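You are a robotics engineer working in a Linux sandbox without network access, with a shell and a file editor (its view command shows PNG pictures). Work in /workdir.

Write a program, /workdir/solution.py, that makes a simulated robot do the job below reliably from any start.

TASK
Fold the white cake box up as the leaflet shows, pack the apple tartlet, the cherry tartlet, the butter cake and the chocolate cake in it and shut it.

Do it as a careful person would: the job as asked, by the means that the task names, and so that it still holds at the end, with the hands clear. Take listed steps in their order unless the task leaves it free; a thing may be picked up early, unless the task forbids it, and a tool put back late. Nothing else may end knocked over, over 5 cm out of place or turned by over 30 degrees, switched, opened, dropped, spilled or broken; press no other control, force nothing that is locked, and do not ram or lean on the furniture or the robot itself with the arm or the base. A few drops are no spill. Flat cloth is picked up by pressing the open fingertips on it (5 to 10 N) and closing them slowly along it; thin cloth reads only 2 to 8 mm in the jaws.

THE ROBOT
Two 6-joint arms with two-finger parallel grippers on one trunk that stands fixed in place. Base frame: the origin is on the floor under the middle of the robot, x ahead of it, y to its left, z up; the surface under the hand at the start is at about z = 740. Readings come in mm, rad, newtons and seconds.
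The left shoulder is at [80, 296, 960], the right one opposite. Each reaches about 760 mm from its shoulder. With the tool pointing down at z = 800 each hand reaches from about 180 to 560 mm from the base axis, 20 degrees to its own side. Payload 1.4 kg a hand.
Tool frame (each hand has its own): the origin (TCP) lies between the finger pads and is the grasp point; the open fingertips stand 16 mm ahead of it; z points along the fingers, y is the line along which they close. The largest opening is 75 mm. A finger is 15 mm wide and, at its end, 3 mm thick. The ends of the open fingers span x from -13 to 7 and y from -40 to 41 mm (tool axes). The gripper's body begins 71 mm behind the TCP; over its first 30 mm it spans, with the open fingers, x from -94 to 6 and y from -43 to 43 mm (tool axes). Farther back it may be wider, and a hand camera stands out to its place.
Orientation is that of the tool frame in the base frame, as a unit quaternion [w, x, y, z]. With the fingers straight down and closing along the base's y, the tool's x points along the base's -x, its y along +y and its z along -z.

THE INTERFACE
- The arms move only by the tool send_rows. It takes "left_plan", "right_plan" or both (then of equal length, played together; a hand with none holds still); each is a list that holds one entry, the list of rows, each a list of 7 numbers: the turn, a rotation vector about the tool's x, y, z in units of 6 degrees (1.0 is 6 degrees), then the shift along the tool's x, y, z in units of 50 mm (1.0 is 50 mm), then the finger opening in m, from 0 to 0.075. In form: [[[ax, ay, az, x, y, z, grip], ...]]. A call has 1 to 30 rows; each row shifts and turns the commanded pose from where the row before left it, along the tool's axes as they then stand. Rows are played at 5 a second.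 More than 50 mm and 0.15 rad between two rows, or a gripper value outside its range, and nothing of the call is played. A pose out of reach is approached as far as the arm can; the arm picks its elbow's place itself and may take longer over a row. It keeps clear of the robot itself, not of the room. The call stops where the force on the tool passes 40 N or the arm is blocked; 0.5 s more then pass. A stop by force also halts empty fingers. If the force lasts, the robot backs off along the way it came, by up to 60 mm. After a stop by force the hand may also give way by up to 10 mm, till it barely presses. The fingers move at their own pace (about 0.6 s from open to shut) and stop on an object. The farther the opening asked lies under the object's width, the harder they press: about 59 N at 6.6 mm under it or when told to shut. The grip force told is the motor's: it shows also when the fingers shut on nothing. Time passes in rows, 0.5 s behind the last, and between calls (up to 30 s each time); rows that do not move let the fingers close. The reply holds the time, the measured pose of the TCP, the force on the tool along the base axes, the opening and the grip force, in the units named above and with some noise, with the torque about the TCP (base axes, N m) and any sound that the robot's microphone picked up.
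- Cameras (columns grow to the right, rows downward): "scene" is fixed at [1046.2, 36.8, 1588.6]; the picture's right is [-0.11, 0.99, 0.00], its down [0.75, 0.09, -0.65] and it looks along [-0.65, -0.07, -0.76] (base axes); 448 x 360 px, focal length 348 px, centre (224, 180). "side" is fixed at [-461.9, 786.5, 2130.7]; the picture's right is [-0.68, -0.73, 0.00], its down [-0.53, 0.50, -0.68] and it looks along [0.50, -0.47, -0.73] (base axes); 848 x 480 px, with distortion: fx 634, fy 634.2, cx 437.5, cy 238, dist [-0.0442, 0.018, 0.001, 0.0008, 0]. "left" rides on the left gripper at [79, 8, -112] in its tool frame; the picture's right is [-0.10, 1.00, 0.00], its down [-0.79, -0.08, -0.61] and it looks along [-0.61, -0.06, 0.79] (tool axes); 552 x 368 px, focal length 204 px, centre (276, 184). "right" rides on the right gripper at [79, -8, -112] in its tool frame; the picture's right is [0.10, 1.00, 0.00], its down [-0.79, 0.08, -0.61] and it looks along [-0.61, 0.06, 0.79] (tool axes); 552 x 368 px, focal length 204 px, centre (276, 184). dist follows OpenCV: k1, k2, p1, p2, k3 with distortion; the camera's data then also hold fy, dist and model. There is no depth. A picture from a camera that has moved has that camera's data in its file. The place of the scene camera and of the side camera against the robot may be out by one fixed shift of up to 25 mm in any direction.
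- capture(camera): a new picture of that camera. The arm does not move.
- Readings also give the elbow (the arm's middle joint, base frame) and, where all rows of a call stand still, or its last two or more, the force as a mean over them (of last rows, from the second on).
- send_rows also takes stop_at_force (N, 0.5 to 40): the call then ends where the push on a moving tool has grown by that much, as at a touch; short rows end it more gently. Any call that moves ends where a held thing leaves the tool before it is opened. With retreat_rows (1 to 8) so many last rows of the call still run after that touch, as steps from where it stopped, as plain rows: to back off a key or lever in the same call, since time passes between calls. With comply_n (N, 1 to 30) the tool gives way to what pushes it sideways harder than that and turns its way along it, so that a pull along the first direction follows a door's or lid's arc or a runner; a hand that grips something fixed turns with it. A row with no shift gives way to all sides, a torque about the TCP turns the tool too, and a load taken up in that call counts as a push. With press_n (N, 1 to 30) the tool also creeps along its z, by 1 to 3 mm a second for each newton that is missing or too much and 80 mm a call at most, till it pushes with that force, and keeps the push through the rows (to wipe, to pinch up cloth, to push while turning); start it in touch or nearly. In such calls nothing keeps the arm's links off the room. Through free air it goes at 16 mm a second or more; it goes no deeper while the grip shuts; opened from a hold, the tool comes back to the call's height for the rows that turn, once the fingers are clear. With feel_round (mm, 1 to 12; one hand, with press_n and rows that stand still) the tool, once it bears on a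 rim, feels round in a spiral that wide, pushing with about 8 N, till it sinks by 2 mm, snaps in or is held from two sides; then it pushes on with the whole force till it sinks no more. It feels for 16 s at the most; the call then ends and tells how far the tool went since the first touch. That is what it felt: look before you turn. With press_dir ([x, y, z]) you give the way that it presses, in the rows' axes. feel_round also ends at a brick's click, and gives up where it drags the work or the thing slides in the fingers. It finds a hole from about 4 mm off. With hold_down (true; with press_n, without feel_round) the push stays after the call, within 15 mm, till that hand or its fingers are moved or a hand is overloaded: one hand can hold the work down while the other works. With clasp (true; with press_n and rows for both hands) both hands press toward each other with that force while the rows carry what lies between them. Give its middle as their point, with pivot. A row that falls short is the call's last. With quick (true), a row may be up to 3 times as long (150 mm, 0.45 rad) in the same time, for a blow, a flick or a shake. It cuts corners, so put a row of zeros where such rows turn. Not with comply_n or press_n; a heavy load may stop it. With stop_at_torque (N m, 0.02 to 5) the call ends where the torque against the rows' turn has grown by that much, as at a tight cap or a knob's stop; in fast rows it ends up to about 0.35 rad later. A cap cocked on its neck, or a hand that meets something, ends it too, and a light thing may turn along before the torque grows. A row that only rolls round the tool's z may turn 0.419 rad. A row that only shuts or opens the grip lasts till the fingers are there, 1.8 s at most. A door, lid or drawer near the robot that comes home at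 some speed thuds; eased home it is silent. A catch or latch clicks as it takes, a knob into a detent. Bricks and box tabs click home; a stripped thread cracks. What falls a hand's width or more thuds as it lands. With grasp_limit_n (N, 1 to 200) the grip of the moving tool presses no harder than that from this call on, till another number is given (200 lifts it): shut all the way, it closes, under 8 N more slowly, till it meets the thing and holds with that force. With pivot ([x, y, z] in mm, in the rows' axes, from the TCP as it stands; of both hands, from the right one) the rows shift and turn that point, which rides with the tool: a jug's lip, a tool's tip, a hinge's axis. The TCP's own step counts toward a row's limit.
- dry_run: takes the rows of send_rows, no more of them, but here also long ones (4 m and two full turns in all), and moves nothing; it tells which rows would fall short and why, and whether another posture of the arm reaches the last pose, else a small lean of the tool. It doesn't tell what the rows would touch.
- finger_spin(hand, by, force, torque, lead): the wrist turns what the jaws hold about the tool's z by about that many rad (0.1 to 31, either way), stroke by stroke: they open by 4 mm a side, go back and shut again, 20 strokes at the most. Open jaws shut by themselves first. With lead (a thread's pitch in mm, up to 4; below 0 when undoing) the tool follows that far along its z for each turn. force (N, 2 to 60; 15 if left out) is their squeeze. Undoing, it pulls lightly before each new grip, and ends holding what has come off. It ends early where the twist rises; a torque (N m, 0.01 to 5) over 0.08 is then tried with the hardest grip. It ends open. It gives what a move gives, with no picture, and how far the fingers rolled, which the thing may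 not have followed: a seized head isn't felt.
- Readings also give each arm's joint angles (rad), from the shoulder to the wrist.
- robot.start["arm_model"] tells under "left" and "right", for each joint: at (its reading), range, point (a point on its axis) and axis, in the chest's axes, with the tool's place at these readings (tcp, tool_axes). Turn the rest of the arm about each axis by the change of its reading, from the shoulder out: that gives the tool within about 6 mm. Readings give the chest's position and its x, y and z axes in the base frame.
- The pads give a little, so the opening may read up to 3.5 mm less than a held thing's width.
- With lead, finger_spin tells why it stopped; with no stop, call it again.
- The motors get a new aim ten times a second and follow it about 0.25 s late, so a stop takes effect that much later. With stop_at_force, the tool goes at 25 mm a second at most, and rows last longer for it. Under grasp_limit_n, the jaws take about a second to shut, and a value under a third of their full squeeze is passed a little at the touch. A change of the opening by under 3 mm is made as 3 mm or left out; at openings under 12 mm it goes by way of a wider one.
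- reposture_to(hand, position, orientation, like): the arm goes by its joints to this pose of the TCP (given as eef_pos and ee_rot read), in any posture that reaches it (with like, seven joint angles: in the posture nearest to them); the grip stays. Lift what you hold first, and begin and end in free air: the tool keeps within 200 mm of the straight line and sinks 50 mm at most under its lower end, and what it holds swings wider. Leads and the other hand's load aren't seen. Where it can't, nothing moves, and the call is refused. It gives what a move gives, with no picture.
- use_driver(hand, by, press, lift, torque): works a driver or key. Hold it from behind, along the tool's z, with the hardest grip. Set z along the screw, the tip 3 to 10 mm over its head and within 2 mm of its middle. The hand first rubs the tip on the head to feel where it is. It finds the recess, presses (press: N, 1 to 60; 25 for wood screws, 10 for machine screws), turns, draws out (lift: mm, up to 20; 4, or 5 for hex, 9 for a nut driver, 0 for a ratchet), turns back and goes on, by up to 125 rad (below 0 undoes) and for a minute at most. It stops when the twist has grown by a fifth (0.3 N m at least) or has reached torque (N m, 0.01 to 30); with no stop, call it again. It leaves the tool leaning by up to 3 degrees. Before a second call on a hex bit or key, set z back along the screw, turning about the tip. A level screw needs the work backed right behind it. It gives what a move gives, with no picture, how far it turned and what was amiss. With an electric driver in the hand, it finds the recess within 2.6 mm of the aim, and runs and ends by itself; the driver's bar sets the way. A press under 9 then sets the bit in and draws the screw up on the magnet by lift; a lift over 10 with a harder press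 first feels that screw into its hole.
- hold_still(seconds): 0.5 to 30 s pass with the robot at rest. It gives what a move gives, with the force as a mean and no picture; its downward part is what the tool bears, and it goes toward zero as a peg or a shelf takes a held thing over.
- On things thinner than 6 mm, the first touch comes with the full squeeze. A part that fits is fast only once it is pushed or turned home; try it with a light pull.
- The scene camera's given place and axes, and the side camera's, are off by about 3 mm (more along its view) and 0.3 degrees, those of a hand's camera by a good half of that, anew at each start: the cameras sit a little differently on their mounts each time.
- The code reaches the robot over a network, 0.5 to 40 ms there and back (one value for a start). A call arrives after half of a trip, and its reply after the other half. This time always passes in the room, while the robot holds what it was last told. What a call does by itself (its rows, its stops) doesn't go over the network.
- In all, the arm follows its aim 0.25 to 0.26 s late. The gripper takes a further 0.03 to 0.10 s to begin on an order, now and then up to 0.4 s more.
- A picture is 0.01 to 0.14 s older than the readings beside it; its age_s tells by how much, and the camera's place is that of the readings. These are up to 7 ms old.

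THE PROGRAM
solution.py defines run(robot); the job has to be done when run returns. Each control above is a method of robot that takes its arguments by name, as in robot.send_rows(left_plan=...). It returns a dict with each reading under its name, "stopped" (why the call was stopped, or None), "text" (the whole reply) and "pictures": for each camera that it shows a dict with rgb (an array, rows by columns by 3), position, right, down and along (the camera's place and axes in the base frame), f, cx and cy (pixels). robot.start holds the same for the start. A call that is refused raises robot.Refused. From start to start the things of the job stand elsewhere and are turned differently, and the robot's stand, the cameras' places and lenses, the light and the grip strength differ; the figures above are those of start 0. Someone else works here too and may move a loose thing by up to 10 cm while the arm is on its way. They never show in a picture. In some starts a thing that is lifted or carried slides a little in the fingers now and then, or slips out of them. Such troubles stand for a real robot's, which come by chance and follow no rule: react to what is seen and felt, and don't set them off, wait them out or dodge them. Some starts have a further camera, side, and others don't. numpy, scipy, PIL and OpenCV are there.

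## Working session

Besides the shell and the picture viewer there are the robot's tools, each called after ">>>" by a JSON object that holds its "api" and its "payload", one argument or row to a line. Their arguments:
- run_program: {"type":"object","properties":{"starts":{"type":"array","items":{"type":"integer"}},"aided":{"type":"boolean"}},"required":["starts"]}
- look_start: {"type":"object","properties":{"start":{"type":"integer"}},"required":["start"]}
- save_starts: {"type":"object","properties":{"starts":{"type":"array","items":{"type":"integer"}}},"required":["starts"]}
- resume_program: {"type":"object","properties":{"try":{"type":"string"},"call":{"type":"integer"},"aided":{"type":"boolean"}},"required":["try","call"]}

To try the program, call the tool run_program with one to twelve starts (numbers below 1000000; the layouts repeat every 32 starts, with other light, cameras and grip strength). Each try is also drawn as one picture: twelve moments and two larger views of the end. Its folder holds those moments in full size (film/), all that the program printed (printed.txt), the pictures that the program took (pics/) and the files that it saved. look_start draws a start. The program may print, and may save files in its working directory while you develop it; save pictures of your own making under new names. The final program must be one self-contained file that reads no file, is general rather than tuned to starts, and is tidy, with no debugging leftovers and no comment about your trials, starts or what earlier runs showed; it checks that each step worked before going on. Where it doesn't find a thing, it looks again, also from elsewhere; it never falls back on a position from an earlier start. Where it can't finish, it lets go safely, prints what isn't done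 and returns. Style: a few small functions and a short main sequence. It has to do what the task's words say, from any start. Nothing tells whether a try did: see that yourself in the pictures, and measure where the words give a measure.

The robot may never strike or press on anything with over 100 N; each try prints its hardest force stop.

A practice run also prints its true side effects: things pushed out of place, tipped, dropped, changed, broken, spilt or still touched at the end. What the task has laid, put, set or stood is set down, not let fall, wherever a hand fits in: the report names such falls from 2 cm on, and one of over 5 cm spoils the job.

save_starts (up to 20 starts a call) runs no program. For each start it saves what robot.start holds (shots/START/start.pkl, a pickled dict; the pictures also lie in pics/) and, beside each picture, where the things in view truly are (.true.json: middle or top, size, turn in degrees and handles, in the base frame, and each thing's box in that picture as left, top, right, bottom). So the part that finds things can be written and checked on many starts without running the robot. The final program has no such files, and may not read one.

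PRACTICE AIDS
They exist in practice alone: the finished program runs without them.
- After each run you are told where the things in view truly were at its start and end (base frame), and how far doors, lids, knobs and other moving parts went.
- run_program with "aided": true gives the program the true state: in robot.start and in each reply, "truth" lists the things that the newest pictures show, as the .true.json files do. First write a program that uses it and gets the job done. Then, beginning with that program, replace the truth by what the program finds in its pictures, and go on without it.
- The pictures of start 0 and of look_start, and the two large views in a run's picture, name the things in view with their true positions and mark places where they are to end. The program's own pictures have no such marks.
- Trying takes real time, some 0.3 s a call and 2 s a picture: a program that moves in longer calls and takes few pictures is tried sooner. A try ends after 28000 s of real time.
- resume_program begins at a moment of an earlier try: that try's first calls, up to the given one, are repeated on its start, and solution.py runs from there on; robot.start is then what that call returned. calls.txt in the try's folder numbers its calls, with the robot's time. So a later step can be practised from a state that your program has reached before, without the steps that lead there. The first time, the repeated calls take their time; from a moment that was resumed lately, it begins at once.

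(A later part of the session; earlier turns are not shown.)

>>> {"api": "run_program", "payload": {
  "starts": [1,2,3,4,6,7,8,9,10,11,12,13],
  "aided": true
}}

```text
start 1: the program ran to its end; ended at 1340 s after 615 calls; force stops 0; side effects: none; picture: runs/053_start1/film.png
truly, at the start (base frame, mm): white cake box middle [429.0, -17.0, 741.0], turned -68.0 degrees; apple tartlet middle [360.0, 259.0, 757.0], turned 4.0 degrees; white cake box inside top [431.0, -17.0, 743.0], turned -68.0 degrees; cherry tartlet middle [354.0, 345.0, 757.0], turned 44.0 degrees; butter cake middle [531.0, -291.0, 757.0], turned -100.0 degrees; chocolate cake middle [531.0, -377.0, 757.0], turned -60.0 degrees; white cake box left front ear middle [295.0, 48.0, 741.0], turned to -0.0 degrees (shut 90.0, open 0.0); white cake box left side middle [388.0, 85.0, 741.0], turned to 0.0 degrees (shut 90.0, open 0.0); white cake box left back ear middle [478.0, 121.0, 741.0], turned to 0.0 degrees (shut 90.0, open 0.0); white cake box front wall middle [338.0, -54.0, 741.0], turned to -0.0 degrees (shut 90.0, open 0.0); tartlet board middle [357.0, 302.0, 744.0], turned 4.0 degrees; white cake box wall top middle [313.0, -64.0, 741.0], turned to -0.0 degrees (shut 90.0, open 0.0); white cake box inner wall middle [289.0, -73.0, 741.0], turned to 0.0 degrees (shut 90.0, open 0.0); white cake box back wall middle [520.0, 19.0, 741.0], turned to -0.0 degrees (shut 90.0, open 0.0); white cake box left lid wing middle [571.0, 147.0, 741.0], turned to 0.0 degrees (shut 90.0, open 0.0); white cake box right front ear middle [377.0, -157.0, 741.0], turned to -0.0 degrees (shut 90.0, open 0.0)
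truly, at the end (base frame, mm): white cake box middle [459.0, 8.0, 741.0], turned 1.0 degrees; apple tartlet middle [429.0, -15.0, 752.0], turned 96.0 degrees; white cake box inside top [458.0, 10.0, 743.0], turned 1.0 degrees; cherry tartlet middle [497.0, 44.0, 752.0], turned 108.0 degrees; tartlet board middle [357.0, 302.0, 744.0], turned 4.0 degrees; white cake box left back ear middle [397.0, 78.0, 765.0], turned to 89.5 degrees (shut 90.0, open 0.0); white cake box left front ear middle [402.0, -63.0, 765.0], turned to 89.6 degrees (shut 90.0, open 0.0); cake board middle [531.0, -334.0, 744.0], turned -180.0 degrees; white cake box back wall middle [458.0, 83.0, 765.0], turned to 87.4 degrees (shut 90.0, open 0.0); white cake box wall top middle [459.0, -63.0, 788.0], turned to 91.3 degrees (shut 90.0, open 0.0); white cake box front wall middle [459.0, -66.0, 765.0], turned to 89.4 degrees (shut 90.0, open 0.0); white cake box inner wall middle [459.0, -60.0, 765.0], turned to 89.2 degrees (shut 90.0, open 0.0); white cake box left lid wing middle [377.0, 12.0, 769.0], turned to 91.4 degrees (shut 90.0, open 0.0); white cake box lid flap middle [459.0, -55.0, 766.0], turned to 84.3 degrees (shut 90.0, open 0.0); white cake box left side middle [372.0, 7.0, 765.0], turned to 89.4 degrees (shut 90.0, open 0.0); white cake box lid middle [458.0, 15.0, 787.0], turned to 93.9 degrees (shut 90.0, open 0.0)
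truly, parts that move: white cake box left front ear turns from 90 (shut) to 0 (open) degrees: -0 at the start, -19.6 to 155.9 on the way, 89.6 at the end; white cake box left side turns from 90 (shut) to 0 (open) degrees: 0 at the start, 0 to 143.1 on the way, 89.4 at the end; white cake box left back ear turns from 90 (shut) to 0 (open) degrees: 0 at the start, -19.5 to 155.9 on the way, 89.5 at the end; white cake box front wall turns from 90 (shut) to 0 (open) degrees: -0 at the start, -2.3 to 90.9 on the way, 89.4 at the end; white cake box wall top turns from 90 (shut) to 0 (open) degrees: -0 at the start, -0.2 to 97.3 on the way, 91.3 at the end; white cake box inner wall turns from 90 (shut) to 0 (open) degrees: 0 at the start, 0 to 108.1 on the way, 89.2 at the end; white cake box back wall turns from 90 (shut) to 0 (open) degrees: -0 at the start, -4.4 to 90.6 on the way, 87.4 at the end; white cake box left lid wing turns from 90 (shut) to 0 (open) degrees: 0 at the start, 0 to 156 on the way, 91.4 at the end

start 2: the program ran to its end; ended at 722 s after 291 calls; force stops 0; side effects: cake box on the floor; picture: runs/053_start2/film.png
truly, at the start (base frame, mm): white cake box middle [473.0, 197.0, 741.0], turned -70.0 degrees; apple tartlet middle [453.0, 519.0, 757.0], turned -161.0 degrees; white cake box inside top [474.0, 198.0, 743.0], turned -70.0 degrees; cherry tartlet middle [481.0, 438.0, 757.0], turned -121.0 degrees; butter cake middle [591.0, -238.0, 757.0], turned 120.0 degrees; chocolate cake middle [536.0, -172.0, 757.0], turned 160.0 degrees; tartlet board middle [467.0, 478.0, 744.0], turned -161.0 degrees; white cake box left front ear middle [341.0, 266.0, 741.0], turned to -0.0 degrees (shut 90.0, open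 0.0); cake board middle [563.0, -205.0, 744.0], turned 40.0 degrees; white cake box left side middle [434.0, 301.0, 741.0], turned to 0.0 degrees (shut 90.0, open 0.0); white cake box left back ear middle [526.0, 334.0, 741.0], turned to 0.0 degrees (shut 90.0, open 0.0)
truly, at the end (base frame, mm): white cake box middle [517.0, 515.0, 2.0], turned 129.0 degrees; apple tartlet middle [453.0, 519.0, 757.0], turned -161.0 degrees; cherry tartlet middle [481.0, 438.0, 757.0], turned -121.0 degrees; butter cake middle [591.0, -238.0, 757.0], turned 120.0 degrees; chocolate cake middle [536.0, -172.0, 757.0], turned 160.0 degrees; tartlet board middle [467.0, 478.0, 744.0], turned -161.0 degrees; cake board middle [563.0, -205.0, 744.0], turned 40.0 degrees
truly, parts that move: white cake box left front ear turns from 90 (shut) to 0 (open) degrees: -0 at the start, -19.3 to 154.5 on the way, 90.6 at the end; white cake box left side turns from 90 (shut) to 0 (open) degrees: 0 at the start, 0 to 143.1 on the way, 84.6 at the end; white cake box left back ear turns from 90 (shut) to 0 (open) degrees: 0 at the start, -19.3 to 0 on the way, -7 at the end; white cake box right front ear turns from 90 (shut) to 0 (open) degrees: -0 at the start, -27.9 to 156.1 on the way, 91.6 at the end; white cake box inner wall turns from 90 (shut) to 0 (open) degrees: 0 at the start, -2.2 to 0 on the way, -2.2 at the end; white cake box wall top turns from 90 (shut) to 0 (open) degrees: -0 at the start, -2.4 to -0 on the way, -2.4 at the end; white cake box front wall turns from 90 (shut) to 0 (open) degrees: -0 at the start, -3.2 to 4 on the way, -3.2 at the end; white cake box back wall turns from 90 (shut) to 0 (open) degrees: -0 at the start, -5.4 to 11.1 on the way, 0 at the end
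Not done: tuck left back ear
Not done: tip forward front
Not done: close front tabs
Not done: pry right wing
Not done: pry left wing
Not done: bend right wing
Not done: bend left wing
Not done: fold flap flap
Not done: pack cakes
Not done: shut lid

start 3: the program ran to its end; ended at 1590 s after 735 calls; force stops 0; side effects: none; picture: runs/053_start3/film.png
truly, at the start (base frame, mm): white cake box middle [408.0, -87.0, 741.0], turned -67.0 degrees; apple tartlet middle [370.0, 294.0, 757.0], turned 154.0 degrees; white cake box inside top [409.0, -86.0, 743.0], turned -67.0 degrees; cherry tartlet middle [333.0, 216.0, 757.0], turned -166.0 degrees; butter cake middle [507.0, -286.0, 757.0], turned -68.0 degrees; chocolate cake middle [554.0, -359.0, 757.0], turned -28.0 degrees; white cake box left front ear middle [273.0, -24.0, 741.0], turned to -0.0 degrees (shut 90.0, open 0.0); white cake box left side middle [365.0, 15.0, 741.0], turned to 0.0 degrees (shut 90.0, open 0.0); white cake box left back ear middle [455.0, 52.0, 741.0], turned to 0.0 degrees (shut 90.0, open 0.0); white cake box front wall middle [318.0, -125.0, 741.0], turned to -0.0 degrees (shut 90.0, open 0.0); white cake box wall top middle [293.0, -135.0, 741.0], turned to -0.0 degrees (shut 90.0, open 0.0); white cake box inner wall middle [268.0, -145.0, 741.0], turned to 0.0 degrees (shut 90.0, open 0.0); tartlet board middle [352.0, 255.0, 744.0], turned 154.0 degrees; white cake box back wall middle [498.0, -49.0, 741.0], turned to -0.0 degrees (shut 90.0, open 0.0); white cake box left lid wing middle [548.0, 79.0, 741.0], turned to 0.0 degrees (shut 90.0, open 0.0); white cake box right front ear middle [358.0, -227.0, 741.0], turned to -0.0 degrees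 (shut 90.0, open 0.0)
truly, at the end (base frame, mm): white cake box middle [460.0, -6.0, 741.0], turned 0.0 degrees; apple tartlet middle [427.0, -32.0, 752.0], turned 180.0 degrees; white cake box inside top [460.0, -4.0, 743.0], turned 0.0 degrees; cherry tartlet middle [496.0, 31.0, 752.0], turned -76.0 degrees; butter cake middle [447.0, 41.0, 761.0], turned 113.0 degrees; chocolate cake middle [492.0, -23.0, 752.0], turned 90.0 degrees; tartlet board middle [352.0, 255.0, 744.0], turned 154.0 degrees; white cake box left lid wing middle [379.0, 62.0, 844.0], turned to 93.2 degrees (shut 90.0, open 0.0); white cake box lid middle [460.0, 81.0, 845.0], turned to 53.1 degrees (shut 90.0, open 0.0); white cake box lid flap middle [460.0, 49.0, 924.0], turned to 37.3 degrees (shut 90.0, open 0.0); white cake box left front ear middle [403.0, -77.0, 766.0], turned to 89.6 degrees (shut 90.0, open 0.0); white cake box left back ear middle [400.0, 65.0, 765.0], turned to 88.3 degrees (shut 90.0, open 0.0); cake board middle [531.0, -323.0, 744.0], turned -148.0 degrees; white cake box wall top middle [461.0, -77.0, 789.0], turned to 81.7 degrees (shut 90.0, open 0.0); white cake box back wall middle [460.0, 83.0, 760.0], turned to 51.2 degrees (shut 90.0, open 0.0); white cake box front wall middle [461.0, -80.0, 765.0], turned to 89.4 degrees (shut 90.0, open 0.0)
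truly, parts that move: white cake box left front ear turns from 90 (shut) to 0 (open) degrees: -0 at the start, -30.4 to 149.5 on the way, 89.6 at the end; white cake box left side turns from 90 (shut) to 0 (open) degrees: 0 at the start, 0 to 147.3 on the way, 89 at the end; white cake box left back ear turns from 90 (shut) to 0 (open) degrees: 0 at the start, -30.3 to 156.3 on the way, 88.3 at the end; white cake box front wall turns from 90 (shut) to 0 (open) degrees: -0 at the start, -0.7 to 90.6 on the way, 89.4 at the end; white cake box wall top turns from 90 (shut) to 0 (open) degrees: -0 at the start, -0.1 to 97.5 on the way, 81.7 at the end; white cake box inner wall turns from 90 (shut) to 0 (open) degrees: 0 at the start, 0 to 108.1 on the way, 97.4 at the end; white cake box back wall turns from 90 (shut) to 0 (open) degrees: -0 at the start, -12.7 to 90.6 on the way, 51.2 at the end; white cake box left lid wing turns from 90 (shut) to 0 (open) degrees: 0 at the start, 0 to 159.3 on the way, 93.2 at the end

start 4: the program ran to its end; ended at 1002 s after 548 calls; force stops 0; side effects: none; picture: runs/053_start4/film.png
truly, at the start (base frame, mm): white cake box middle [468.0, 69.0, 741.0], turned 95.0 degrees; apple tartlet middle [266.0, 327.0, 757.0], turned -82.0 degrees; white cake box inside top [467.0, 69.0, 743.0], turned 95.0 degrees; cherry tartlet middle [351.0, 339.0, 757.0], turned -42.0 degrees; butter cake middle [337.0, -260.0, 757.0], turned -126.0 degrees; chocolate cake middle [299.0, -338.0, 757.0], turned -86.0 degrees; white cake box left lid wing middle [285.0, -48.0, 741.0], turned to 0.0 degrees (shut 90.0, open 0.0); white cake box left back ear middle [382.0, -49.0, 741.0], turned to 0.0 degrees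 (shut 90.0, open 0.0); white cake box right lid wing middle [267.0, 151.0, 741.0], turned to 0.0 degrees (shut 90.0, open 0.0); white cake box right back ear middle [362.0, 170.0, 741.0], turned to 0.0 degrees (shut 90.0, open 0.0); white cake box lid middle [279.0, 52.0, 741.0], turned to 0.0 degrees (shut 90.0, open 0.0); white cake box back wall middle [371.0, 60.0, 741.0], turned to -0.0 degrees (shut 90.0, open 0.0); white cake box left side middle [478.0, -40.0, 741.0], turned to 0.0 degrees (shut 90.0, open 0.0); white cake box lid flap middle [191.0, 44.0, 741.0], turned to 0.0 degrees (shut 90.0, open 0.0); white cake box right side middle [458.0, 179.0, 741.0], turned to 0.0 degrees (shut 90.0, open 0.0); cake board middle [318.0, -299.0, 744.0], turned 154.0 degrees
truly, at the end (base frame, mm): white cake box middle [389.0, -6.0, 742.0], turned -19.0 degrees; apple tartlet middle [266.0, 327.0, 757.0], turned -82.0 degrees; white cake box inside top [389.0, -4.0, 743.0], turned -19.0 degrees; cherry tartlet middle [351.0, 339.0, 757.0], turned -42.0 degrees; butter cake middle [337.0, -260.0, 757.0], turned -126.0 degrees; chocolate cake middle [299.0, -338.0, 757.0], turned -86.0 degrees; tartlet board middle [308.0, 333.0, 744.0], turned -82.0 degrees; cake board middle [318.0, -299.0, 744.0], turned 154.0 degrees; white cake box left lid wing middle [356.0, 209.0, 742.0], turned to 1.1 degrees (shut 90.0, open 0.0); white cake box inner wall middle [352.0, -113.0, 778.0], turned to 61.1 degrees (shut 90.0, open 0.0); white cake box wall top middle [349.0, -121.0, 755.0], turned to 42.5 degrees (shut 90.0, open 0.0); white cake box left back ear middle [351.0, 81.0, 768.0], turned to 91.4 degrees (shut 90.0, open 0.0); white cake box lid flap middle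 [478.0, 257.0, 742.0], turned to 0.3 degrees (shut 90.0, open 0.0); white cake box front wall middle [357.0, -98.0, 747.0], turned to 13.0 degrees (shut 90.0, open 0.0); white cake box lid middle [450.0, 174.0, 742.0], turned to 0.0 degrees (shut 90.0, open 0.0); white cake box left front ear middle [309.0, -53.0, 769.0], turned to 91.2 degrees (shut 90.0, open 0.0)
truly, parts that move: white cake box left lid wing turns from 90 (shut) to 0 (open) degrees: 0 at the start, 0 to 1.4 on the way, 1.1 at the end; white cake box left back ear turns from 90 (shut) to 0 (open) degrees: 0 at the start, -13.7 to 155.8 on the way, 91.4 at the end; white cake box right lid wing turns from 90 (shut) to 0 (open) degrees: 0 at the start, 0 to 1.3 on the way, 1.2 at the end; white cake box right back ear turns from 90 (shut) to 0 (open) degrees: 0 at the start, -17.4 to 155.9 on the way, 91.1 at the end; white cake box lid turns from 90 (shut) to 0 (open) degrees: 0 at the start, 0 to 7.6 on the way, 0 at the end; white cake box back wall turns from 90 (shut) to 0 (open) degrees: -0 at the start, -9.9 to 13.4 on the way, -0 at the end; white cake box left side turns from 90 (shut) to 0 (open) degrees: 0 at the start, 0 to 141.1 on the way, 82.1 at the end; white cake box lid flap turns from 90 (shut) to 0 (open) degrees: 0 at the start, 0 to 0.4 on the way, 0.3 at the end
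Not done: close front tabs
Not done: pry right wing
Not done: pry left wing
Not done: bend right wing
Not done: bend left wing
Not done: fold flap flap
Not done: pack cakes
Not done: shut lid

start 6: the program ran to its end; ended at 1287 s after 618 calls; force stops 0; side effects: none; picture: runs/053_start6/film.png
truly, at the start (base frame, mm): white cake box middle [405.0, -21.0, 741.0], turned -102.0 degrees; apple tartlet middle [394.0, 322.0, 757.0], turned -24.0 degrees; white cake box inside top [407.0, -21.0, 743.0], turned -102.0 degrees; cherry tartlet middle [429.0, 401.0, 757.0], turned 16.0 degrees; butter cake middle [332.0, -402.0, 757.0], turned 2.0 degrees; chocolate cake middle [416.0, -385.0, 757.0], turned 42.0 degrees; white cake box left front ear middle [331.0, 108.0, 741.0], turned to -0.0 degrees (shut 90.0, open 0.0); white cake box right front ear middle [284.0, -107.0, 741.0], turned to -0.0 degrees (shut 90.0, open 0.0); white cake box right side middle [381.0, -129.0, 741.0], turned to 0.0 degrees (shut 90.0, open 0.0); white cake box left side middle [429.0, 87.0, 741.0], turned to 0.0 degrees (shut 90.0, open 0.0); white cake box wall top middle [283.0, 6.0, 741.0], turned to -0.0 degrees (shut 90.0, open 0.0); white cake box inner wall middle [258.0, 12.0, 741.0], turned to 0.0 degrees (shut 90.0, open 0.0); white cake box front wall middle [310.0, 0.0, 741.0], turned to -0.0 degrees (shut 90.0, open 0.0); white cake box right back ear middle [476.0, -149.0, 741.0], turned to 0.0 degrees (shut 90.0, open 0.0); white cake box left back ear middle [524.0, 65.0, 741.0], turned to 0.0 degrees (shut 90.0, open 0.0); white cake box back wall middle [501.0, -42.0, 741.0], turned to -0.0 degrees (shut 90.0, open 0.0)
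truly, at the end (base frame, mm): white cake box middle [456.0, 7.0, 741.0], turned -1.0 degrees; apple tartlet middle [423.0, 41.0, 752.0], turned -106.0 degrees; white cake box inside top [456.0, 9.0, 743.0], turned -1.0 degrees; cherry tartlet middle [491.0, -17.0, 752.0], turned 80.0 degrees; butter cake middle [492.0, 51.0, 752.0], turned 77.0 degrees; chocolate cake middle [423.0, -16.0, 752.0], turned 77.0 degrees; cake board middle [374.0, -393.0, 744.0], turned -78.0 degrees; tartlet board middle [412.0, 362.0, 744.0], turned -24.0 degrees; white cake box left back ear middle [397.0, 78.0, 765.0], turned to 89.4 degrees (shut 90.0, open 0.0); white cake box left front ear middle [398.0, -63.0, 765.0], turned to 89.6 degrees (shut 90.0, open 0.0); white cake box back wall middle [457.0, 82.0, 765.0], turned to 87.4 degrees (shut 90.0, open 0.0); white cake box wall top middle [456.0, -64.0, 789.0], turned to 87.1 degrees (shut 90.0, open 0.0); white cake box front wall middle [456.0, -67.0, 765.0], turned to 89.5 degrees (shut 90.0, open 0.0); white cake box left lid wing middle [375.0, 12.0, 769.0], turned to 91.9 degrees (shut 90.0, open 0.0); white cake box inner wall middle [456.0, -61.0, 766.0], turned to 93.4 degrees (shut 90.0, open 0.0); white cake box lid flap middle [456.0, -56.0, 767.0], turned to 84.4 degrees (shut 90.0, open 0.0)
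truly, parts that move: white cake box left front ear turns from 90 (shut) to 0 (open) degrees: -0 at the start, -14.9 to 153.3 on the way, 89.6 at the end; white cake box right front ear turns from 90 (shut) to 0 (open) degrees: -0 at the start, -21.5 to 154.1 on the way, 89.6 at the end; white cake box right side turns from 90 (shut) to 0 (open) degrees: 0 at the start, 0 to 143.9 on the way, 91.6 at the end; white cake box left side turns from 90 (shut) to 0 (open) degrees: 0 at the start, 0 to 141.7 on the way, 89.4 at the end; white cake box wall top turns from 90 (shut) to 0 (open) degrees: -0 at the start, -0.1 to 97.6 on the way, 87.1 at the end; white cake box inner wall turns from 90 (shut) to 0 (open) degrees: 0 at the start, 0 to 107.9 on the way, 93.4 at the end; white cake box front wall turns from 90 (shut) to 0 (open) degrees: -0 at the start, -0.6 to 91 on the way, 89.5 at the end; white cake box right back ear turns from 90 (shut) to 0 (open) degrees: 0 at the start, -21.5 to 150.8 on the way, 89.5 at the end

start 7: the program ran to its end; ended at 867 s after 348 calls; force stops 1, the hardest at 47 N; side effects: none; picture: runs/053_start7/film.png
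truly, at the start (base frame, mm): white cake box middle [457.0, -94.0, 741.0], turned -99.0 degrees; apple tartlet middle [342.0, 184.0, 757.0], turned -53.0 degrees; white cake box inside top [458.0, -94.0, 743.0], turned -99.0 degrees; cherry tartlet middle [410.0, 236.0, 757.0], turned -13.0 degrees; butter cake middle [451.0, -289.0, 757.0], turned -174.0 degrees; chocolate cake middle [368.0, -312.0, 757.0], turned -134.0 degrees; white cake box left front ear middle [376.0, 31.0, 741.0], turned to -0.0 degrees (shut 90.0, open 0.0); white cake box inner wall middle [307.0, -69.0, 741.0], turned to 0.0 degrees (shut 90.0, open 0.0); white cake box wall top middle [334.0, -73.0, 741.0], turned to -0.0 degrees (shut 90.0, open 0.0); white cake box front wall middle [360.0, -78.0, 741.0], turned to -0.0 degrees (shut 90.0, open 0.0); white cake box right front ear middle [340.0, -186.0, 741.0], turned to -0.0 degrees (shut 90.0, open 0.0); tartlet board middle [376.0, 210.0, 744.0], turned -53.0 degrees; white cake box left side middle [475.0, 15.0, 741.0], turned to 0.0 degrees (shut 90.0, open 0.0); white cake box right side middle [439.0, -202.0, 741.0], turned to 0.0 degrees (shut 90.0, open 0.0); cake board middle [410.0, -300.0, 744.0], turned 106.0 degrees; white cake box right back ear middle [534.0, -218.0, 741.0], turned to 0.0 degrees (shut 90.0, open 0.0)
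truly, at the end (base frame, mm): white cake box middle [368.0, -10.0, 742.0], turned -68.0 degrees; apple tartlet middle [342.0, 184.0, 757.0], turned -53.0 degrees; white cake box inside top [370.0, -9.0, 743.0], turned -68.0 degrees; cherry tartlet middle [410.0, 236.0, 757.0], turned -13.0 degrees; butter cake middle [451.0, -289.0, 757.0], turned -174.0 degrees; chocolate cake middle [368.0, -312.0, 757.0], turned -134.0 degrees; tartlet board middle [376.0, 210.0, 744.0], turned -53.0 degrees; cake board middle [410.0, -300.0, 744.0], turned 106.0 degrees; white cake box right front ear middle [325.0, -92.0, 768.0], turned to 89.0 degrees (shut 90.0, open 0.0); white cake box left back ear middle [414.0, 120.0, 765.0], turned to -39.6 degrees (shut 90.0, open 0.0); white cake box left side middle [336.0, 70.0, 765.0], turned to 91.7 degrees (shut 90.0, open 0.0); white cake box right side middle [402.0, -92.0, 765.0], turned to 83.5 degrees (shut 90.0, open 0.0); white cake box inner wall middle [228.0, -66.0, 743.0], turned to 1.2 degrees (shut 90.0, open 0.0); white cake box wall top middle [253.0, -56.0, 742.0], turned to 1.3 degrees (shut 90.0, open 0.0); white cake box front wall middle [278.0, -46.0, 742.0], turned to 0.3 degrees (shut 90.0, open 0.0); white cake box left front ear middle [266.0, 15.0, 764.0], turned to 58.9 degrees (shut 90.0, open 0.0)
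truly, parts that move: white cake box left front ear turns from 90 (shut) to 0 (open) degrees: -0 at the start, -72.7 to 102.4 on the way, 58.9 at the end; white cake box inner wall turns from 90 (shut) to 0 (open) degrees: 0 at the start, 0 to 1.2 on the way, 1.2 at the end; white cake box wall top turns from 90 (shut) to 0 (open) degrees: -0 at the start, -0 to 1.4 on the way, 1.3 at the end; white cake box front wall turns from 90 (shut) to 0 (open) degrees: -0 at the start, -1 to 4.6 on the way, 0.3 at the end; white cake box right front ear turns from 90 (shut) to 0 (open) degrees: -0 at the start, -16.6 to 151.5 on the way, 89 at the end; white cake box left side turns from 90 (shut) to 0 (open) degrees: 0 at the start, 0 to 159 on the way, 91.7 at the end; white cake box right side turns from 90 (shut) to 0 (open) degrees: 0 at the start, 0 to 142 on the way, 83.5 at the end; white cake box right back ear turns from 90 (shut) to 0 (open) degrees: 0 at the start, -16.6 to 151.6 on the way, 89.2 at the end
Not done: tuck left front ear
Not done: tuck left back ear
Not done: tip forward front
Not done: close front tabs
Not done: pry right wing
Not done: pry left wing
Not done: bend right wing
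Not done: bend left wing
Not done: fold flap flap
Not done: pack cakes
Not done: shut lid

start 8: the program ran to its end; ended at 1353 s after 630 calls; force stops 0; side effects: none; picture: runs/053_start8/film.png
truly, at the start (base frame, mm): white cake box middle [335.0, -4.0, 741.0], turned -86.0 degrees; apple tartlet middle [340.0, 368.0, 757.0], turned 116.0 degrees; white cake box inside top [337.0, -4.0, 743.0], turned -86.0 degrees; cherry tartlet middle [262.0, 331.0, 757.0], turned 156.0 degrees; butter cake middle [554.0, -258.0, 757.0], turned 179.0 degrees; chocolate cake middle [469.0, -272.0, 757.0], turned -141.0 degrees; white cake box left side middle [327.0, 106.0, 741.0], turned to 0.0 degrees (shut 90.0, open 0.0); white cake box left front ear middle [228.0, 98.0, 741.0], turned to -0.0 degrees (shut 90.0, open 0.0); white cake box left back ear middle [424.0, 113.0, 741.0], turned to 0.0 degrees (shut 90.0, open 0.0); white cake box front wall middle [238.0, -11.0, 741.0], turned to -0.0 degrees (shut 90.0, open 0.0); white cake box wall top middle [211.0, -13.0, 741.0], turned to -0.0 degrees (shut 90.0, open 0.0); white cake box back wall middle [433.0, 3.0, 741.0], turned to -0.0 degrees (shut 90.0, open 0.0); white cake box inner wall middle [185.0, -15.0, 741.0], turned to 0.0 degrees (shut 90.0, open 0.0); white cake box left lid wing middle [521.0, 110.0, 741.0], turned to 0.0 degrees (shut 90.0, open 0.0); tartlet board middle [301.0, 349.0, 744.0], turned 116.0 degrees; white cake box right side middle [343.0, -114.0, 741.0], turned to 0.0 degrees (shut 90.0, open 0.0)
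truly, at the end (base frame, mm): white cake box middle [458.0, 1.0, 741.0], turned -1.0 degrees; apple tartlet middle [430.0, 25.0, 752.0], turned 66.0 degrees; white cake box inside top [458.0, 3.0, 743.0], turned -1.0 degrees; cherry tartlet middle [417.0, -26.0, 752.0], turned -45.0 degrees; butter cake middle [504.0, 43.0, 752.0], turned -146.0 degrees; chocolate cake middle [489.0, -21.0, 752.0], turned -32.0 degrees; tartlet board middle [301.0, 349.0, 744.0], turned 116.0 degrees; white cake box left back ear middle [399.0, 74.0, 765.0], turned to 89.4 degrees (shut 90.0, open 0.0); cake board middle [511.0, -265.0, 744.0], turned 99.0 degrees; white cake box left front ear middle [399.0, -68.0, 765.0], turned to 89.6 degrees (shut 90.0, open 0.0); white cake box wall top middle [457.0, -70.0, 789.0], turned to 89.4 degrees (shut 90.0, open 0.0); white cake box back wall middle [460.0, 77.0, 765.0], turned to 87.4 degrees (shut 90.0, open 0.0); white cake box front wall middle [457.0, -73.0, 765.0], turned to 89.4 degrees (shut 90.0, open 0.0); white cake box inner wall middle [457.0, -66.0, 765.0], turned to 91.2 degrees (shut 90.0, open 0.0); white cake box lid flap middle [457.0, -62.0, 766.0], turned to 84.1 degrees (shut 90.0, open 0.0); white cake box left lid wing middle [376.0, 8.0, 769.0], turned to 89.1 degrees (shut 90.0, open 0.0)
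truly, parts that move: white cake box left side turns from 90 (shut) to 0 (open) degrees: 0 at the start, 0 to 142.8 on the way, 89.4 at the end; white cake box left front ear turns from 90 (shut) to 0 (open) degrees: -0 at the start, -18.5 to 154.3 on the way, 89.6 at the end; white cake box left back ear turns from 90 (shut) to 0 (open) degrees: 0 at the start, -18.4 to 153.9 on the way, 89.4 at the end; white cake box front wall turns from 90 (shut) to 0 (open) degrees: -0 at the start, -19 to 91.6 on the way, 89.4 at the end; white cake box wall top turns from 90 (shut) to 0 (open) degrees: -0 at the start, -0.2 to 96.9 on the way, 89.4 at the end; white cake box back wall turns from 90 (shut) to 0 (open) degrees: -0 at the start, -1.8 to 90.6 on the way, 87.4 at the end; white cake box inner wall turns from 90 (shut) to 0 (open) degrees: 0 at the start, -0.1 to 107.5 on the way, 91.2 at the end; white cake box left lid wing turns from 90 (shut) to 0 (open) degrees: 0 at the start, 0 to 151.6 on the way, 89.1 at the end

start 9: the program ran to its end; ended at 1636 s after 774 calls; force stops 0; side effects: none; picture: runs/053_start9/film.png
truly, at the start (base frame, mm): white cake box middle [408.0, -30.0, 741.0], turned -46.0 degrees; apple tartlet middle [275.0, 255.0, 757.0], turned -10.0 degrees; white cake box inside top [409.0, -29.0, 743.0], turned -46.0 degrees; cherry tartlet middle [290.0, 340.0, 757.0], turned 30.0 degrees; butter cake middle [400.0, -293.0, 757.0], turned -162.0 degrees; chocolate cake middle [324.0, -334.0, 757.0], turned -122.0 degrees; white cake box right front ear middle [412.0, -179.0, 741.0], turned to -0.0 degrees (shut 90.0, open 0.0); white cake box inner wall middle [299.0, -135.0, 741.0], turned to 0.0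 degrees (shut 90.0, open 0.0); white cake box wall top middle [318.0, -116.0, 741.0], turned to -0.0 degrees (shut 90.0, open 0.0); white cake box left back ear middle [403.0, 116.0, 741.0], turned to 0.0 degrees (shut 90.0, open 0.0); white cake box front wall middle [337.0, -98.0, 741.0], turned to -0.0 degrees (shut 90.0, open 0.0); white cake box left lid wing middle [479.0, 175.0, 741.0], turned to 0.0 degrees (shut 90.0, open 0.0); cake board middle [362.0, -314.0, 744.0], turned 118.0 degrees; white cake box left side middle [332.0, 49.0, 741.0], turned to 0.0 degrees (shut 90.0, open 0.0); tartlet board middle [283.0, 298.0, 744.0], turned -10.0 degrees; white cake box right side middle [484.0, -110.0, 741.0], turned to 0.0 degrees (shut 90.0, open 0.0)
truly, at the end (base frame, mm): white cake box middle [444.0, 4.0, 741.0], turned -2.0 degrees; apple tartlet middle [410.0, 34.0, 752.0], turned 11.0 degrees; white cake box inside top [444.0, 6.0, 743.0], turned -2.0 degrees; cherry tartlet middle [402.0, -19.0, 752.0], turned 62.0 degrees; butter cake middle [485.0, 42.0, 752.0], turned -125.0 degrees; chocolate cake middle [477.0, -16.0, 752.0], turned -1.0 degrees; tartlet board middle [283.0, 298.0, 744.0], turned -10.0 degrees; cake board middle [362.0, -314.0, 744.0], turned 118.0 degrees; white cake box left back ear middle [386.0, 77.0, 765.0], turned to 89.4 degrees (shut 90.0, open 0.0); white cake box left front ear middle [384.0, -65.0, 765.0], turned to 89.6 degrees (shut 90.0, open 0.0); white cake box wall top middle [441.0, -67.0, 788.0], turned to 92.6 degrees (shut 90.0, open 0.0); white cake box back wall middle [446.0, 79.0, 765.0], turned to 87.4 degrees (shut 90.0, open 0.0); white cake box front wall middle [441.0, -70.0, 765.0], turned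 to 89.5 degrees (shut 90.0, open 0.0); white cake box inner wall middle [442.0, -64.0, 765.0], turned to 87.9 degrees (shut 90.0, open 0.0); white cake box lid flap middle [442.0, -59.0, 766.0], turned to 84.3 degrees (shut 90.0, open 0.0); white cake box left lid wing middle [361.0, 11.0, 769.0], turned to 88.4 degrees (shut 90.0, open 0.0)
truly, parts that move: white cake box right front ear turns from 90 (shut) to 0 (open) degrees: -0 at the start, -19.9 to 154.6 on the way, 89.6 at the end; white cake box inner wall turns from 90 (shut) to 0 (open) degrees: 0 at the start, 0 to 108.1 on the way, 87.9 at the end; white cake box wall top turns from 90 (shut) to 0 (open) degrees: -0 at the start, -0.2 to 96.9 on the way, 92.6 at the end; white cake box left back ear turns from 90 (shut) to 0 (open) degrees: 0 at the start, -49.1 to 156.3 on the way, 89.4 at the end; white cake box front wall turns from 90 (shut) to 0 (open) degrees: -0 at the start, -0.2 to 90.6 on the way, 89.5 at the end; white cake box left lid wing turns from 90 (shut) to 0 (open) degrees: 0 at the start, 0 to 150.8 on the way, 88.4 at the end; white cake box left side turns from 90 (shut) to 0 (open) degrees: 0 at the start, -0.1 to 152 on the way, 90.1 at the end; white cake box right side turns from 90 (shut) to 0 (open) degrees: 0 at the start, 0 to 143.3 on the way, 91.6 at the end

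start 10: the program ran to its end; ended at 1471 s after 704 calls; force stops 0; side effects: none; picture: runs/053_start10/film.png
truly, at the start (base frame, mm): white cake box middle [391.0, 61.0, 741.0], turned -112.0 degrees; apple tartlet middle [317.0, 340.0, 757.0], turned -79.0 degrees; white cake box inside top [392.0, 60.0, 743.0], turned -112.0 degrees; cherry tartlet middle [401.0, 357.0, 757.0], turned -39.0 degrees; butter cake middle [327.0, -239.0, 757.0], turned -57.0 degrees; chocolate cake middle [385.0, -303.0, 757.0], turned -17.0 degrees; white cake box left front ear middle [340.0, 201.0, 741.0], turned to -0.0 degrees (shut 90.0, open 0.0); white cake box left side middle [433.0, 163.0, 741.0], turned to 0.0 degrees (shut 90.0, open 0.0); white cake box front wall middle [300.0, 98.0, 741.0], turned to -0.0 degrees (shut 90.0, open 0.0); tartlet board middle [359.0, 348.0, 744.0], turned -79.0 degrees; white cake box wall top middle [276.0, 108.0, 741.0], turned to -0.0 degrees (shut 90.0, open 0.0); white cake box inner wall middle [251.0, 118.0, 741.0], turned to 0.0 degrees (shut 90.0, open 0.0); white cake box left back ear middle [523.0, 125.0, 741.0], turned to 0.0 degrees (shut 90.0, open 0.0); white cake box right front ear middle [257.0, -3.0, 741.0], turned to -0.0 degrees (shut 90.0, open 0.0); white cake box right side middle [349.0, -41.0, 741.0], turned to 0.0 degrees (shut 90.0, open 0.0); white cake box back wall middle [481.0, 24.0, 741.0], turned to -0.0 degrees (shut 90.0, open 0.0)
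truly, at the end (base frame, mm): white cake box middle [452.0, 13.0, 741.0], turned 0.0 degrees; apple tartlet middle [420.0, 42.0, 752.0], turned -120.0 degrees; cherry tartlet middle [412.0, -10.0, 752.0], turned 31.0 degrees; butter cake middle [486.0, -5.0, 752.0], turned 80.0 degrees; chocolate cake middle [489.0, 50.0, 752.0], turned 101.0 degrees; cake board middle [356.0, -271.0, 744.0], turned -137.0 degrees; tartlet board middle [359.0, 348.0, 744.0], turned -79.0 degrees; white cake box left back ear middle [392.0, 84.0, 765.0], turned to 89.4 degrees (shut 90.0, open 0.0); white cake box left front ear middle [395.0, -58.0, 765.0], turned to 89.6 degrees (shut 90.0, open 0.0); white cake box wall top middle [452.0, -58.0, 788.0], turned to 91.0 degrees (shut 90.0, open 0.0); white cake box back wall middle [452.0, 88.0, 765.0], turned to 87.4 degrees (shut 90.0, open 0.0); white cake box front wall middle [452.0, -61.0, 765.0], turned to 89.4 degrees (shut 90.0, open 0.0); white cake box inner wall middle [452.0, -55.0, 765.0], turned to 89.6 degrees (shut 90.0, open 0.0); white cake box lid flap middle [452.0, -50.0, 766.0], turned to 84.2 degrees (shut 90.0, open 0.0); white cake box left lid wing middle [370.0, 17.0, 769.0], turned to 88.5 degrees (shut 90.0, open 0.0); white cake box left side middle [365.0, 13.0, 765.0], turned to 89.4 degrees (shut 90.0, open 0.0)
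truly, parts that move: white cake box left front ear turns from 90 (shut) to 0 (open) degrees: -0 at the start, -11.5 to 154.6 on the way, 89.6 at the end; white cake box left side turns from 90 (shut) to 0 (open) degrees: 0 at the start, 0 to 140 on the way, 89.4 at the end; white cake box front wall turns from 90 (shut) to 0 (open) degrees: -0 at the start, -1.9 to 90.9 on the way, 89.4 at the end; white cake box wall top turns from 90 (shut) to 0 (open) degrees: -0 at the start, -0 to 97.1 on the way, 91 at the end; white cake box inner wall turns from 90 (shut) to 0 (open) degrees: 0 at the start, 0 to 108.7 on the way, 89.6 at the end; white cake box left back ear turns from 90 (shut) to 0 (open) degrees: 0 at the start, -11.5 to 150.6 on the way, 89.4 at the end; white cake box right front ear turns from 90 (shut) to 0 (open) degrees: -0 at the start, -26.8 to 150.8 on the way, 89.6 at the end; white cake box right side turns from 90 (shut) to 0 (open) degrees: 0 at the start, 0 to 145.7 on the way, 91.6 at the end

start 11: the program ran to its end; ended at 1327 s after 628 calls; force stops 0; side effects: chocolate cake broken; picture: runs/053_start11/film.png
truly, at the start (base frame, mm): white cake box middle [449.0, 70.0, 741.0], turned -97.0 degrees; apple tartlet middle [460.0, 279.0, 757.0], turned -61.0 degrees; white cake box inside top [451.0, 69.0, 743.0], turned -97.0 degrees; cherry tartlet middle [536.0, 320.0, 757.0], turned -21.0 degrees; butter cake middle [456.0, -280.0, 757.0], turned 106.0 degrees; chocolate cake middle [418.0, -203.0, 757.0], turned 146.0 degrees; white cake box left front ear middle [362.0, 190.0, 741.0], turned to -0.0 degrees (shut 90.0, open 0.0); white cake box front wall middle [352.0, 81.0, 741.0], turned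 to -0.0 degrees (shut 90.0, open 0.0); white cake box wall top middle [325.0, 84.0, 741.0], turned to -0.0 degrees (shut 90.0, open 0.0); white cake box left side middle [462.0, 179.0, 741.0], turned to 0.0 degrees (shut 90.0, open 0.0); white cake box inner wall middle [299.0, 87.0, 741.0], turned to 0.0 degrees (shut 90.0, open 0.0); white cake box right front ear middle [337.0, -28.0, 741.0], turned to -0.0 degrees (shut 90.0, open 0.0); white cake box right side middle [436.0, -40.0, 741.0], turned to 0.0 degrees (shut 90.0, open 0.0); tartlet board middle [498.0, 300.0, 744.0], turned -61.0 degrees; cake board middle [437.0, -242.0, 744.0], turned 26.0 degrees; white cake box left back ear middle [558.0, 168.0, 741.0], turned to 0.0 degrees (shut 90.0, open 0.0)
truly, at the end (base frame, mm): white cake box middle [473.0, 9.0, 741.0], turned 0.0 degrees; cherry tartlet middle [508.0, 42.0, 752.0], turned 56.0 degrees; butter cake middle [436.0, 47.0, 752.0], turned -101.0 degrees; chocolate cake middle [508.0, -9.0, 752.0], turned -124.0 degrees; cake board middle [437.0, -242.0, 744.0], turned 26.0 degrees; tartlet board middle [498.0, 300.0, 744.0], turned -61.0 degrees; white cake box left back ear middle [412.0, 80.0, 765.0], turned to 89.4 degrees (shut 90.0, open 0.0); white cake box left front ear middle [415.0, -62.0, 765.0], turned to 89.6 degrees (shut 90.0, open 0.0); white cake box wall top middle [473.0, -62.0, 789.0], turned to 90.1 degrees (shut 90.0, open 0.0); white cake box back wall middle [472.0, 84.0, 765.0], turned to 87.4 degrees (shut 90.0, open 0.0); white cake box front wall middle [473.0, -66.0, 765.0], turned to 89.4 degrees (shut 90.0, open 0.0); white cake box inner wall middle [473.0, -59.0, 765.0], turned to 90.4 degrees (shut 90.0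, open 0.0); white cake box lid flap middle [473.0, -54.0, 766.0], turned to 84.2 degrees (shut 90.0, open 0.0); white cake box left lid wing middle [391.0, 13.0, 769.0], turned to 91.2 degrees (shut 90.0, open 0.0); white cake box left side middle [386.0, 8.0, 765.0], turned to 89.4 degrees (shut 90.0, open 0.0); white cake box lid middle [473.0, 16.0, 787.0], turned to 93.9 degrees (shut 90.0, open 0.0)
truly, parts that move: white cake box left front ear turns from 90 (shut) to 0 (open) degrees: -0 at the start, -29 to 155.3 on the way, 89.6 at the end; white cake box front wall turns from 90 (shut) to 0 (open) degrees: -0 at the start, -19.3 to 90.6 on the way, 89.4 at the end; white cake box wall top turns from 90 (shut) to 0 (open) degrees: -0 at the start, -0.2 to 97.3 on the way, 90.1 at the end; white cake box left side turns from 90 (shut) to 0 (open) degrees: 0 at the start, 0 to 147 on the way, 89.4 at the end; white cake box inner wall turns from 90 (shut) to 0 (open) degrees: 0 at the start, 0 to 108.4 on the way, 90.4 at the end; white cake box right front ear turns from 90 (shut) to 0 (open) degrees: -0 at the start, -28.7 to 156.7 on the way, 89.6 at the end; white cake box right side turns from 90 (shut) to 0 (open) degrees: 0 at the start, 0 to 146.9 on the way, 90.9 at the end; white cake box left back ear turns from 90 (shut) to 0 (open) degrees: 0 at the start, -28.9 to 149.7 on the way, 89.4 at the end

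start 12: the program ran to its end; ended at 551 s after 200 calls; force stops 0; side effects: none; picture: runs/053_start12/film.png
truly, at the start (base frame, mm): white cake box middle [447.0, -102.0, 741.0], turned -57.0 degrees; apple tartlet middle [442.0, 166.0, 757.0], turned 64.0 degrees; white cake box inside top [449.0, -101.0, 743.0], turned -57.0 degrees; cherry tartlet middle [365.0, 204.0, 757.0], turned 104.0 degrees; butter cake middle [332.0, -412.0, 757.0], turned -16.0 degrees; chocolate cake middle [418.0, -421.0, 757.0], turned 24.0 degrees; white cake box left front ear middle [304.0, -64.0, 741.0], turned to -0.0 degrees (shut 90.0, open 0.0); white cake box left side middle [387.0, -9.0, 741.0], turned to 0.0 degrees (shut 90.0, open 0.0); white cake box inner wall middle [321.0, -184.0, 741.0], turned to 0.0 degrees (shut 90.0, open 0.0); white cake box wall top middle [343.0, -169.0, 741.0], turned to -0.0 degrees (shut 90.0, open 0.0); white cake box front wall middle [365.0, -155.0, 741.0], turned to -0.0 degrees (shut 90.0, open 0.0); tartlet board middle [403.0, 185.0, 744.0], turned 64.0 degrees; white cake box right front ear middle [423.0, -248.0, 741.0], turned to -0.0 degrees (shut 90.0, open 0.0); white cake box left back ear middle [469.0, 44.0, 741.0], turned to 0.0 degrees (shut 90.0, open 0.0); cake board middle [375.0, -416.0, 744.0], turned -96.0 degrees; white cake box right side middle [507.0, -194.0, 741.0], turned to 0.0 degrees (shut 90.0, open 0.0)
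truly, at the end (base frame, mm): white cake box middle [450.0, -100.0, 742.0], turned -57.0 degrees; apple tartlet middle [442.0, 166.0, 757.0], turned 64.0 degrees; white cake box inside top [452.0, -100.0, 743.0], turned -57.0 degrees; cherry tartlet middle [365.0, 204.0, 757.0], turned 104.0 degrees; butter cake middle [332.0, -412.0, 757.0], turned -16.0 degrees; chocolate cake middle [418.0, -421.0, 757.0], turned 24.0 degrees; white cake box inner wall middle [323.0, -183.0, 742.0], turned to -0.0 degrees (shut 90.0, open 0.0); cake board middle [375.0, -416.0, 744.0], turned -96.0 degrees; white cake box wall top middle [346.0, -168.0, 742.0], turned to -0.0 degrees (shut 90.0, open 0.0); white cake box right front ear middle [426.0, -247.0, 746.0], turned to 0.1 degrees (shut 90.0, open 0.0); tartlet board middle [403.0, 185.0, 744.0], turned 64.0 degrees; white cake box front wall middle [368.0, -154.0, 742.0], turned to 0.7 degrees (shut 90.0, open 0.0); white cake box left front ear middle [307.0, -62.0, 742.0], turned to -0.0 degrees (shut 90.0, open 0.0); white cake box right side middle [510.0, -193.0, 746.0], turned to 12.0 degrees (shut 90.0, open 0.0); white cake box left back ear middle [472.0, 45.0, 742.0], turned to -0.0 degrees (shut 90.0, open 0.0); white cake box left side middle [390.0, -8.0, 742.0], turned to 1.1 degrees (shut 90.0, open 0.0)
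truly, parts that move: white cake box left front ear turns from 90 (shut) to 0 (open) degrees: -0 at the start, -0 to -0 on the way, -0 at the end; white cake box left side turns from 90 (shut) to 0 (open) degrees: 0 at the start, 0 to 6 on the way, 1.1 at the end; white cake box inner wall turns from 90 (shut) to 0 (open) degrees: 0 at the start, 0 to 0 on the way, -0 at the end; white cake box wall top turns from 90 (shut) to 0 (open) degrees: -0 at the start, -0 to -0 on the way, -0 at the end; white cake box front wall turns from 90 (shut) to 0 (open) degrees: -0 at the start, -0 to 3.8 on the way, 0.7 at the end; white cake box right front ear turns from 90 (shut) to 0 (open) degrees: -0 at the start, -0 to 0.1 on the way, 0.1 at the end; white cake box left back ear turns from 90 (shut) to 0 (open) degrees: 0 at the start, 0 to 0 on the way, -0 at the end; white cake box right side turns from 90 (shut) to 0 (open) degrees: 0 at the start, 0 to 38.1 on the way, 12 at the end
Not done: bend right side
Not done: bend left side
Not done: tuck right front ear
Not done: tuck right back ear
Not done: tuck left front ear
Not done: tuck left back ear
Not done: tip forward front
Not done: close front tabs
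Not done: pry right wing
Not done: pry left wing
Not done: bend right wing
Not done: bend left wing
Not done: fold flap flap
Not done: pack cakes
Not done: shut lid

start 13: the program ran to its end; ended at 1351 s after 633 calls; force stops 0; side effects: none; picture: runs/053_start13/film.png
truly, at the start (base frame, mm): white cake box middle [464.0, 5.0, 741.0], turned -60.0 degrees; apple tartlet middle [501.0, 350.0, 757.0], turned 68.0 degrees; white cake box inside top [465.0, 6.0, 743.0], turned -60.0 degrees; cherry tartlet middle [421.0, 383.0, 757.0], turned 108.0 degrees; butter cake middle [532.0, -303.0, 757.0], turned 75.0 degrees; chocolate cake middle [540.0, -217.0, 757.0], turned 115.0 degrees; white cake box inner wall middle [333.0, -70.0, 741.0], turned to 0.0 degrees (shut 90.0, open 0.0); white cake box wall top middle [356.0, -57.0, 741.0], turned to -0.0 degrees (shut 90.0, open 0.0); white cake box front wall middle [379.0, -44.0, 741.0], turned to -0.0 degrees (shut 90.0, open 0.0); white cake box right front ear middle [432.0, -140.0, 741.0], turned to -0.0 degrees (shut 90.0, open 0.0); white cake box left front ear middle [322.0, 51.0, 741.0], turned to -0.0 degrees (shut 90.0, open 0.0); white cake box right side middle [519.0, -90.0, 741.0], turned to 0.0 degrees (shut 90.0, open 0.0); white cake box left side middle [409.0, 101.0, 741.0], turned to 0.0 degrees (shut 90.0, open 0.0); cake board middle [536.0, -260.0, 744.0], turned -5.0 degrees; white cake box back wall middle [548.0, 54.0, 741.0], turned to -0.0 degrees (shut 90.0, open 0.0); tartlet board middle [461.0, 367.0, 744.0], turned 68.0 degrees
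truly, at the end (base frame, mm): white cake box middle [463.0, 11.0, 741.0], turned 0.0 degrees; apple tartlet middle [433.0, -17.0, 752.0], turned 110.0 degrees; white cake box inside top [463.0, 13.0, 743.0], turned 0.0 degrees; cherry tartlet middle [501.0, 45.0, 752.0], turned 146.0 degrees; butter cake middle [420.0, 53.0, 752.0], turned 152.0 degrees; chocolate cake middle [499.0, -12.0, 752.0], turned 165.0 degrees; tartlet board middle [461.0, 367.0, 744.0], turned 68.0 degrees; white cake box left back ear middle [403.0, 82.0, 765.0], turned to 89.6 degrees (shut 90.0, open 0.0); white cake box left front ear middle [405.0, -60.0, 765.0], turned to 89.6 degrees (shut 90.0, open 0.0); cake board middle [536.0, -260.0, 744.0], turned -5.0 degrees; white cake box back wall middle [464.0, 86.0, 765.0], turned to 87.4 degrees (shut 90.0, open 0.0); white cake box wall top middle [463.0, -60.0, 789.0], turned to 85.6 degrees (shut 90.0, open 0.0); white cake box left lid wing middle [381.0, 16.0, 769.0], turned to 88.9 degrees (shut 90.0, open 0.0); white cake box front wall middle [463.0, -63.0, 765.0], turned to 89.5 degrees (shut 90.0, open 0.0); white cake box left side middle [377.0, 11.0, 765.0], turned to 89.4 degrees (shut 90.0, open 0.0); white cake box inner wall middle [463.0, -57.0, 766.0], turned to 94.8 degrees (shut 90.0, open 0.0)
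truly, parts that move: white cake box inner wall turns from 90 (shut) to 0 (open) degrees: 0 at the start, 0 to 107.7 on the way, 94.8 at the end; white cake box wall top turns from 90 (shut) to 0 (open) degrees: -0 at the start, -0.1 to 97.6 on the way, 85.6 at the end; white cake box front wall turns from 90 (shut) to 0 (open) degrees: -0 at the start, -2.8 to 90.6 on the way, 89.5 at the end; white cake box right front ear turns from 90 (shut) to 0 (open) degrees: -0 at the start, -27.9 to 154.7 on the way, 89.6 at the end; white cake box left front ear turns from 90 (shut) to 0 (open) degrees: -0 at the start, -13.6 to 149.2 on the way, 89.6 at the end; white cake box right side turns from 90 (shut) to 0 (open) degrees: 0 at the start, 0 to 146.2 on the way, 89.4 at the end; white cake box left side turns from 90 (shut) to 0 (open) degrees: 0 at the start, 0 to 141 on the way, 89.4 at the end; white cake box back wall turns from 90 (shut) to 0 (open) degrees: -0 at the start, -10 to 90.6 on the way, 87.4 at the end
```

```bash
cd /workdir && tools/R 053
```

```text
1 steps 20 moves 3 stops 0 short 0 [116 tuck right front ear: missed the right front ear] [143 tuck right front ear: only 61.9] [179 tuck right back ear: only 61.9] | 
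2 steps 9 moves 1 stops 0 short 0 [145 tuck right back ear: only 61.9] [204 tuck left back ear: the box is not as expected] [204 tuck left back ear: the box is not to be seen] [204 tuck left back ear: the box is not to be seen] [204 tuck left back ear: the box is not to be seen] [204 tuck left back ear: the box is not to be seen] [204 tuck left back ear: the box is not to be seen] [204 tuck left back ear: the box is not to be seen] | Not done: tuck left back ear .. Not done: shut lid
3 steps 23 moves 5 stops 0 short 0 [118 tuck right front ear: only 61.9] [156 tuck right back ear: only 61.9] [454 pack cakes: missed a cake] [526 pack cakes: missed a cake] [560 pack cakes: missed a cake] [593 pack cakes: an arm was stopped] | 
4 steps 16 moves 8 stops 0 short 0 [248 close_front tabs: only 0] [299 close_front tabs: only 0] [338 close_front tabs: only 0] [374 close_front tabs: only 0] [428 close_front tabs: only 0] [474 close_front tabs: only 0] [510 close_front tabs: only 0] | Not done: close front tabs .. Not done: shut lid
6 steps 18 moves 6 stops 0 short 0 [422 pack cakes: missed a cake] | 
7 steps 14 moves 2 stops 1 short 6 [063 bend right side: an arm was stopped] [195 tuck left front ear: no free way for the right arm] [225 tuck left front ear: the right arm was stopped on its way] [247 tuck left front ear: only 62.0] [265 tuck left front ear: an arm was stopped] [292 tuck left front ear: the left arm was stopped on its way] [315 tuck left front ear: an arm was stopped] [343 tuck left front ear: the box is not as expected] | Not done: tuck left front ear .. Not done: shut lid
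8 steps 18 moves 7 stops 0 short 3 [193 tuck left back ear: only 61.9] [212 tuck left back ear: an arm was stopped] | 
9 steps 26 moves 5 stops 0 short 0 [025 pry right side: only 1.7] [045 pry right side: only 5.3] [101 bend right side: only 47.4] [194 tuck right front ear: only 61.9] [231 tuck right back ear: only 61.9] [270 tuck left front ear: no free way for the right arm] [292 tuck left front ear: only 61.8] [382 close_front tabs: the box is not as expected] [415 close_front tabs: the box is not as expected] | 
10 steps 21 moves 6 stops 0 short 0 [117 tuck right front ear: only 61.9] [304 pry right wing: only 3.4] [467 pack cakes: missed a cake] [541 pack cakes: missed a cake] | 
11 steps 18 moves 6 stops 0 short 2 [113 tuck right front ear: an arm was stopped] [186 tuck left back ear: only 61.9] | 
12 steps 8 moves 0 stops 0 short 0 [041 bend right side: the box is not as expected] [066 bend right side: the box is not as expected] [090 bend right side: the box is not as expected] [115 bend right side: the box is not as expected] [140 bend right side: the box is not as expected] [164 bend right side: the box is not as expected] [189 bend right side: the box is not as expected] | Not done: bend right side .. Not done: shut lid
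13 steps 19 moves 6 stops 0 short 0 [116 tuck right front ear: only 61.9] [152 tuck right back ear: only 61.9] | 
```

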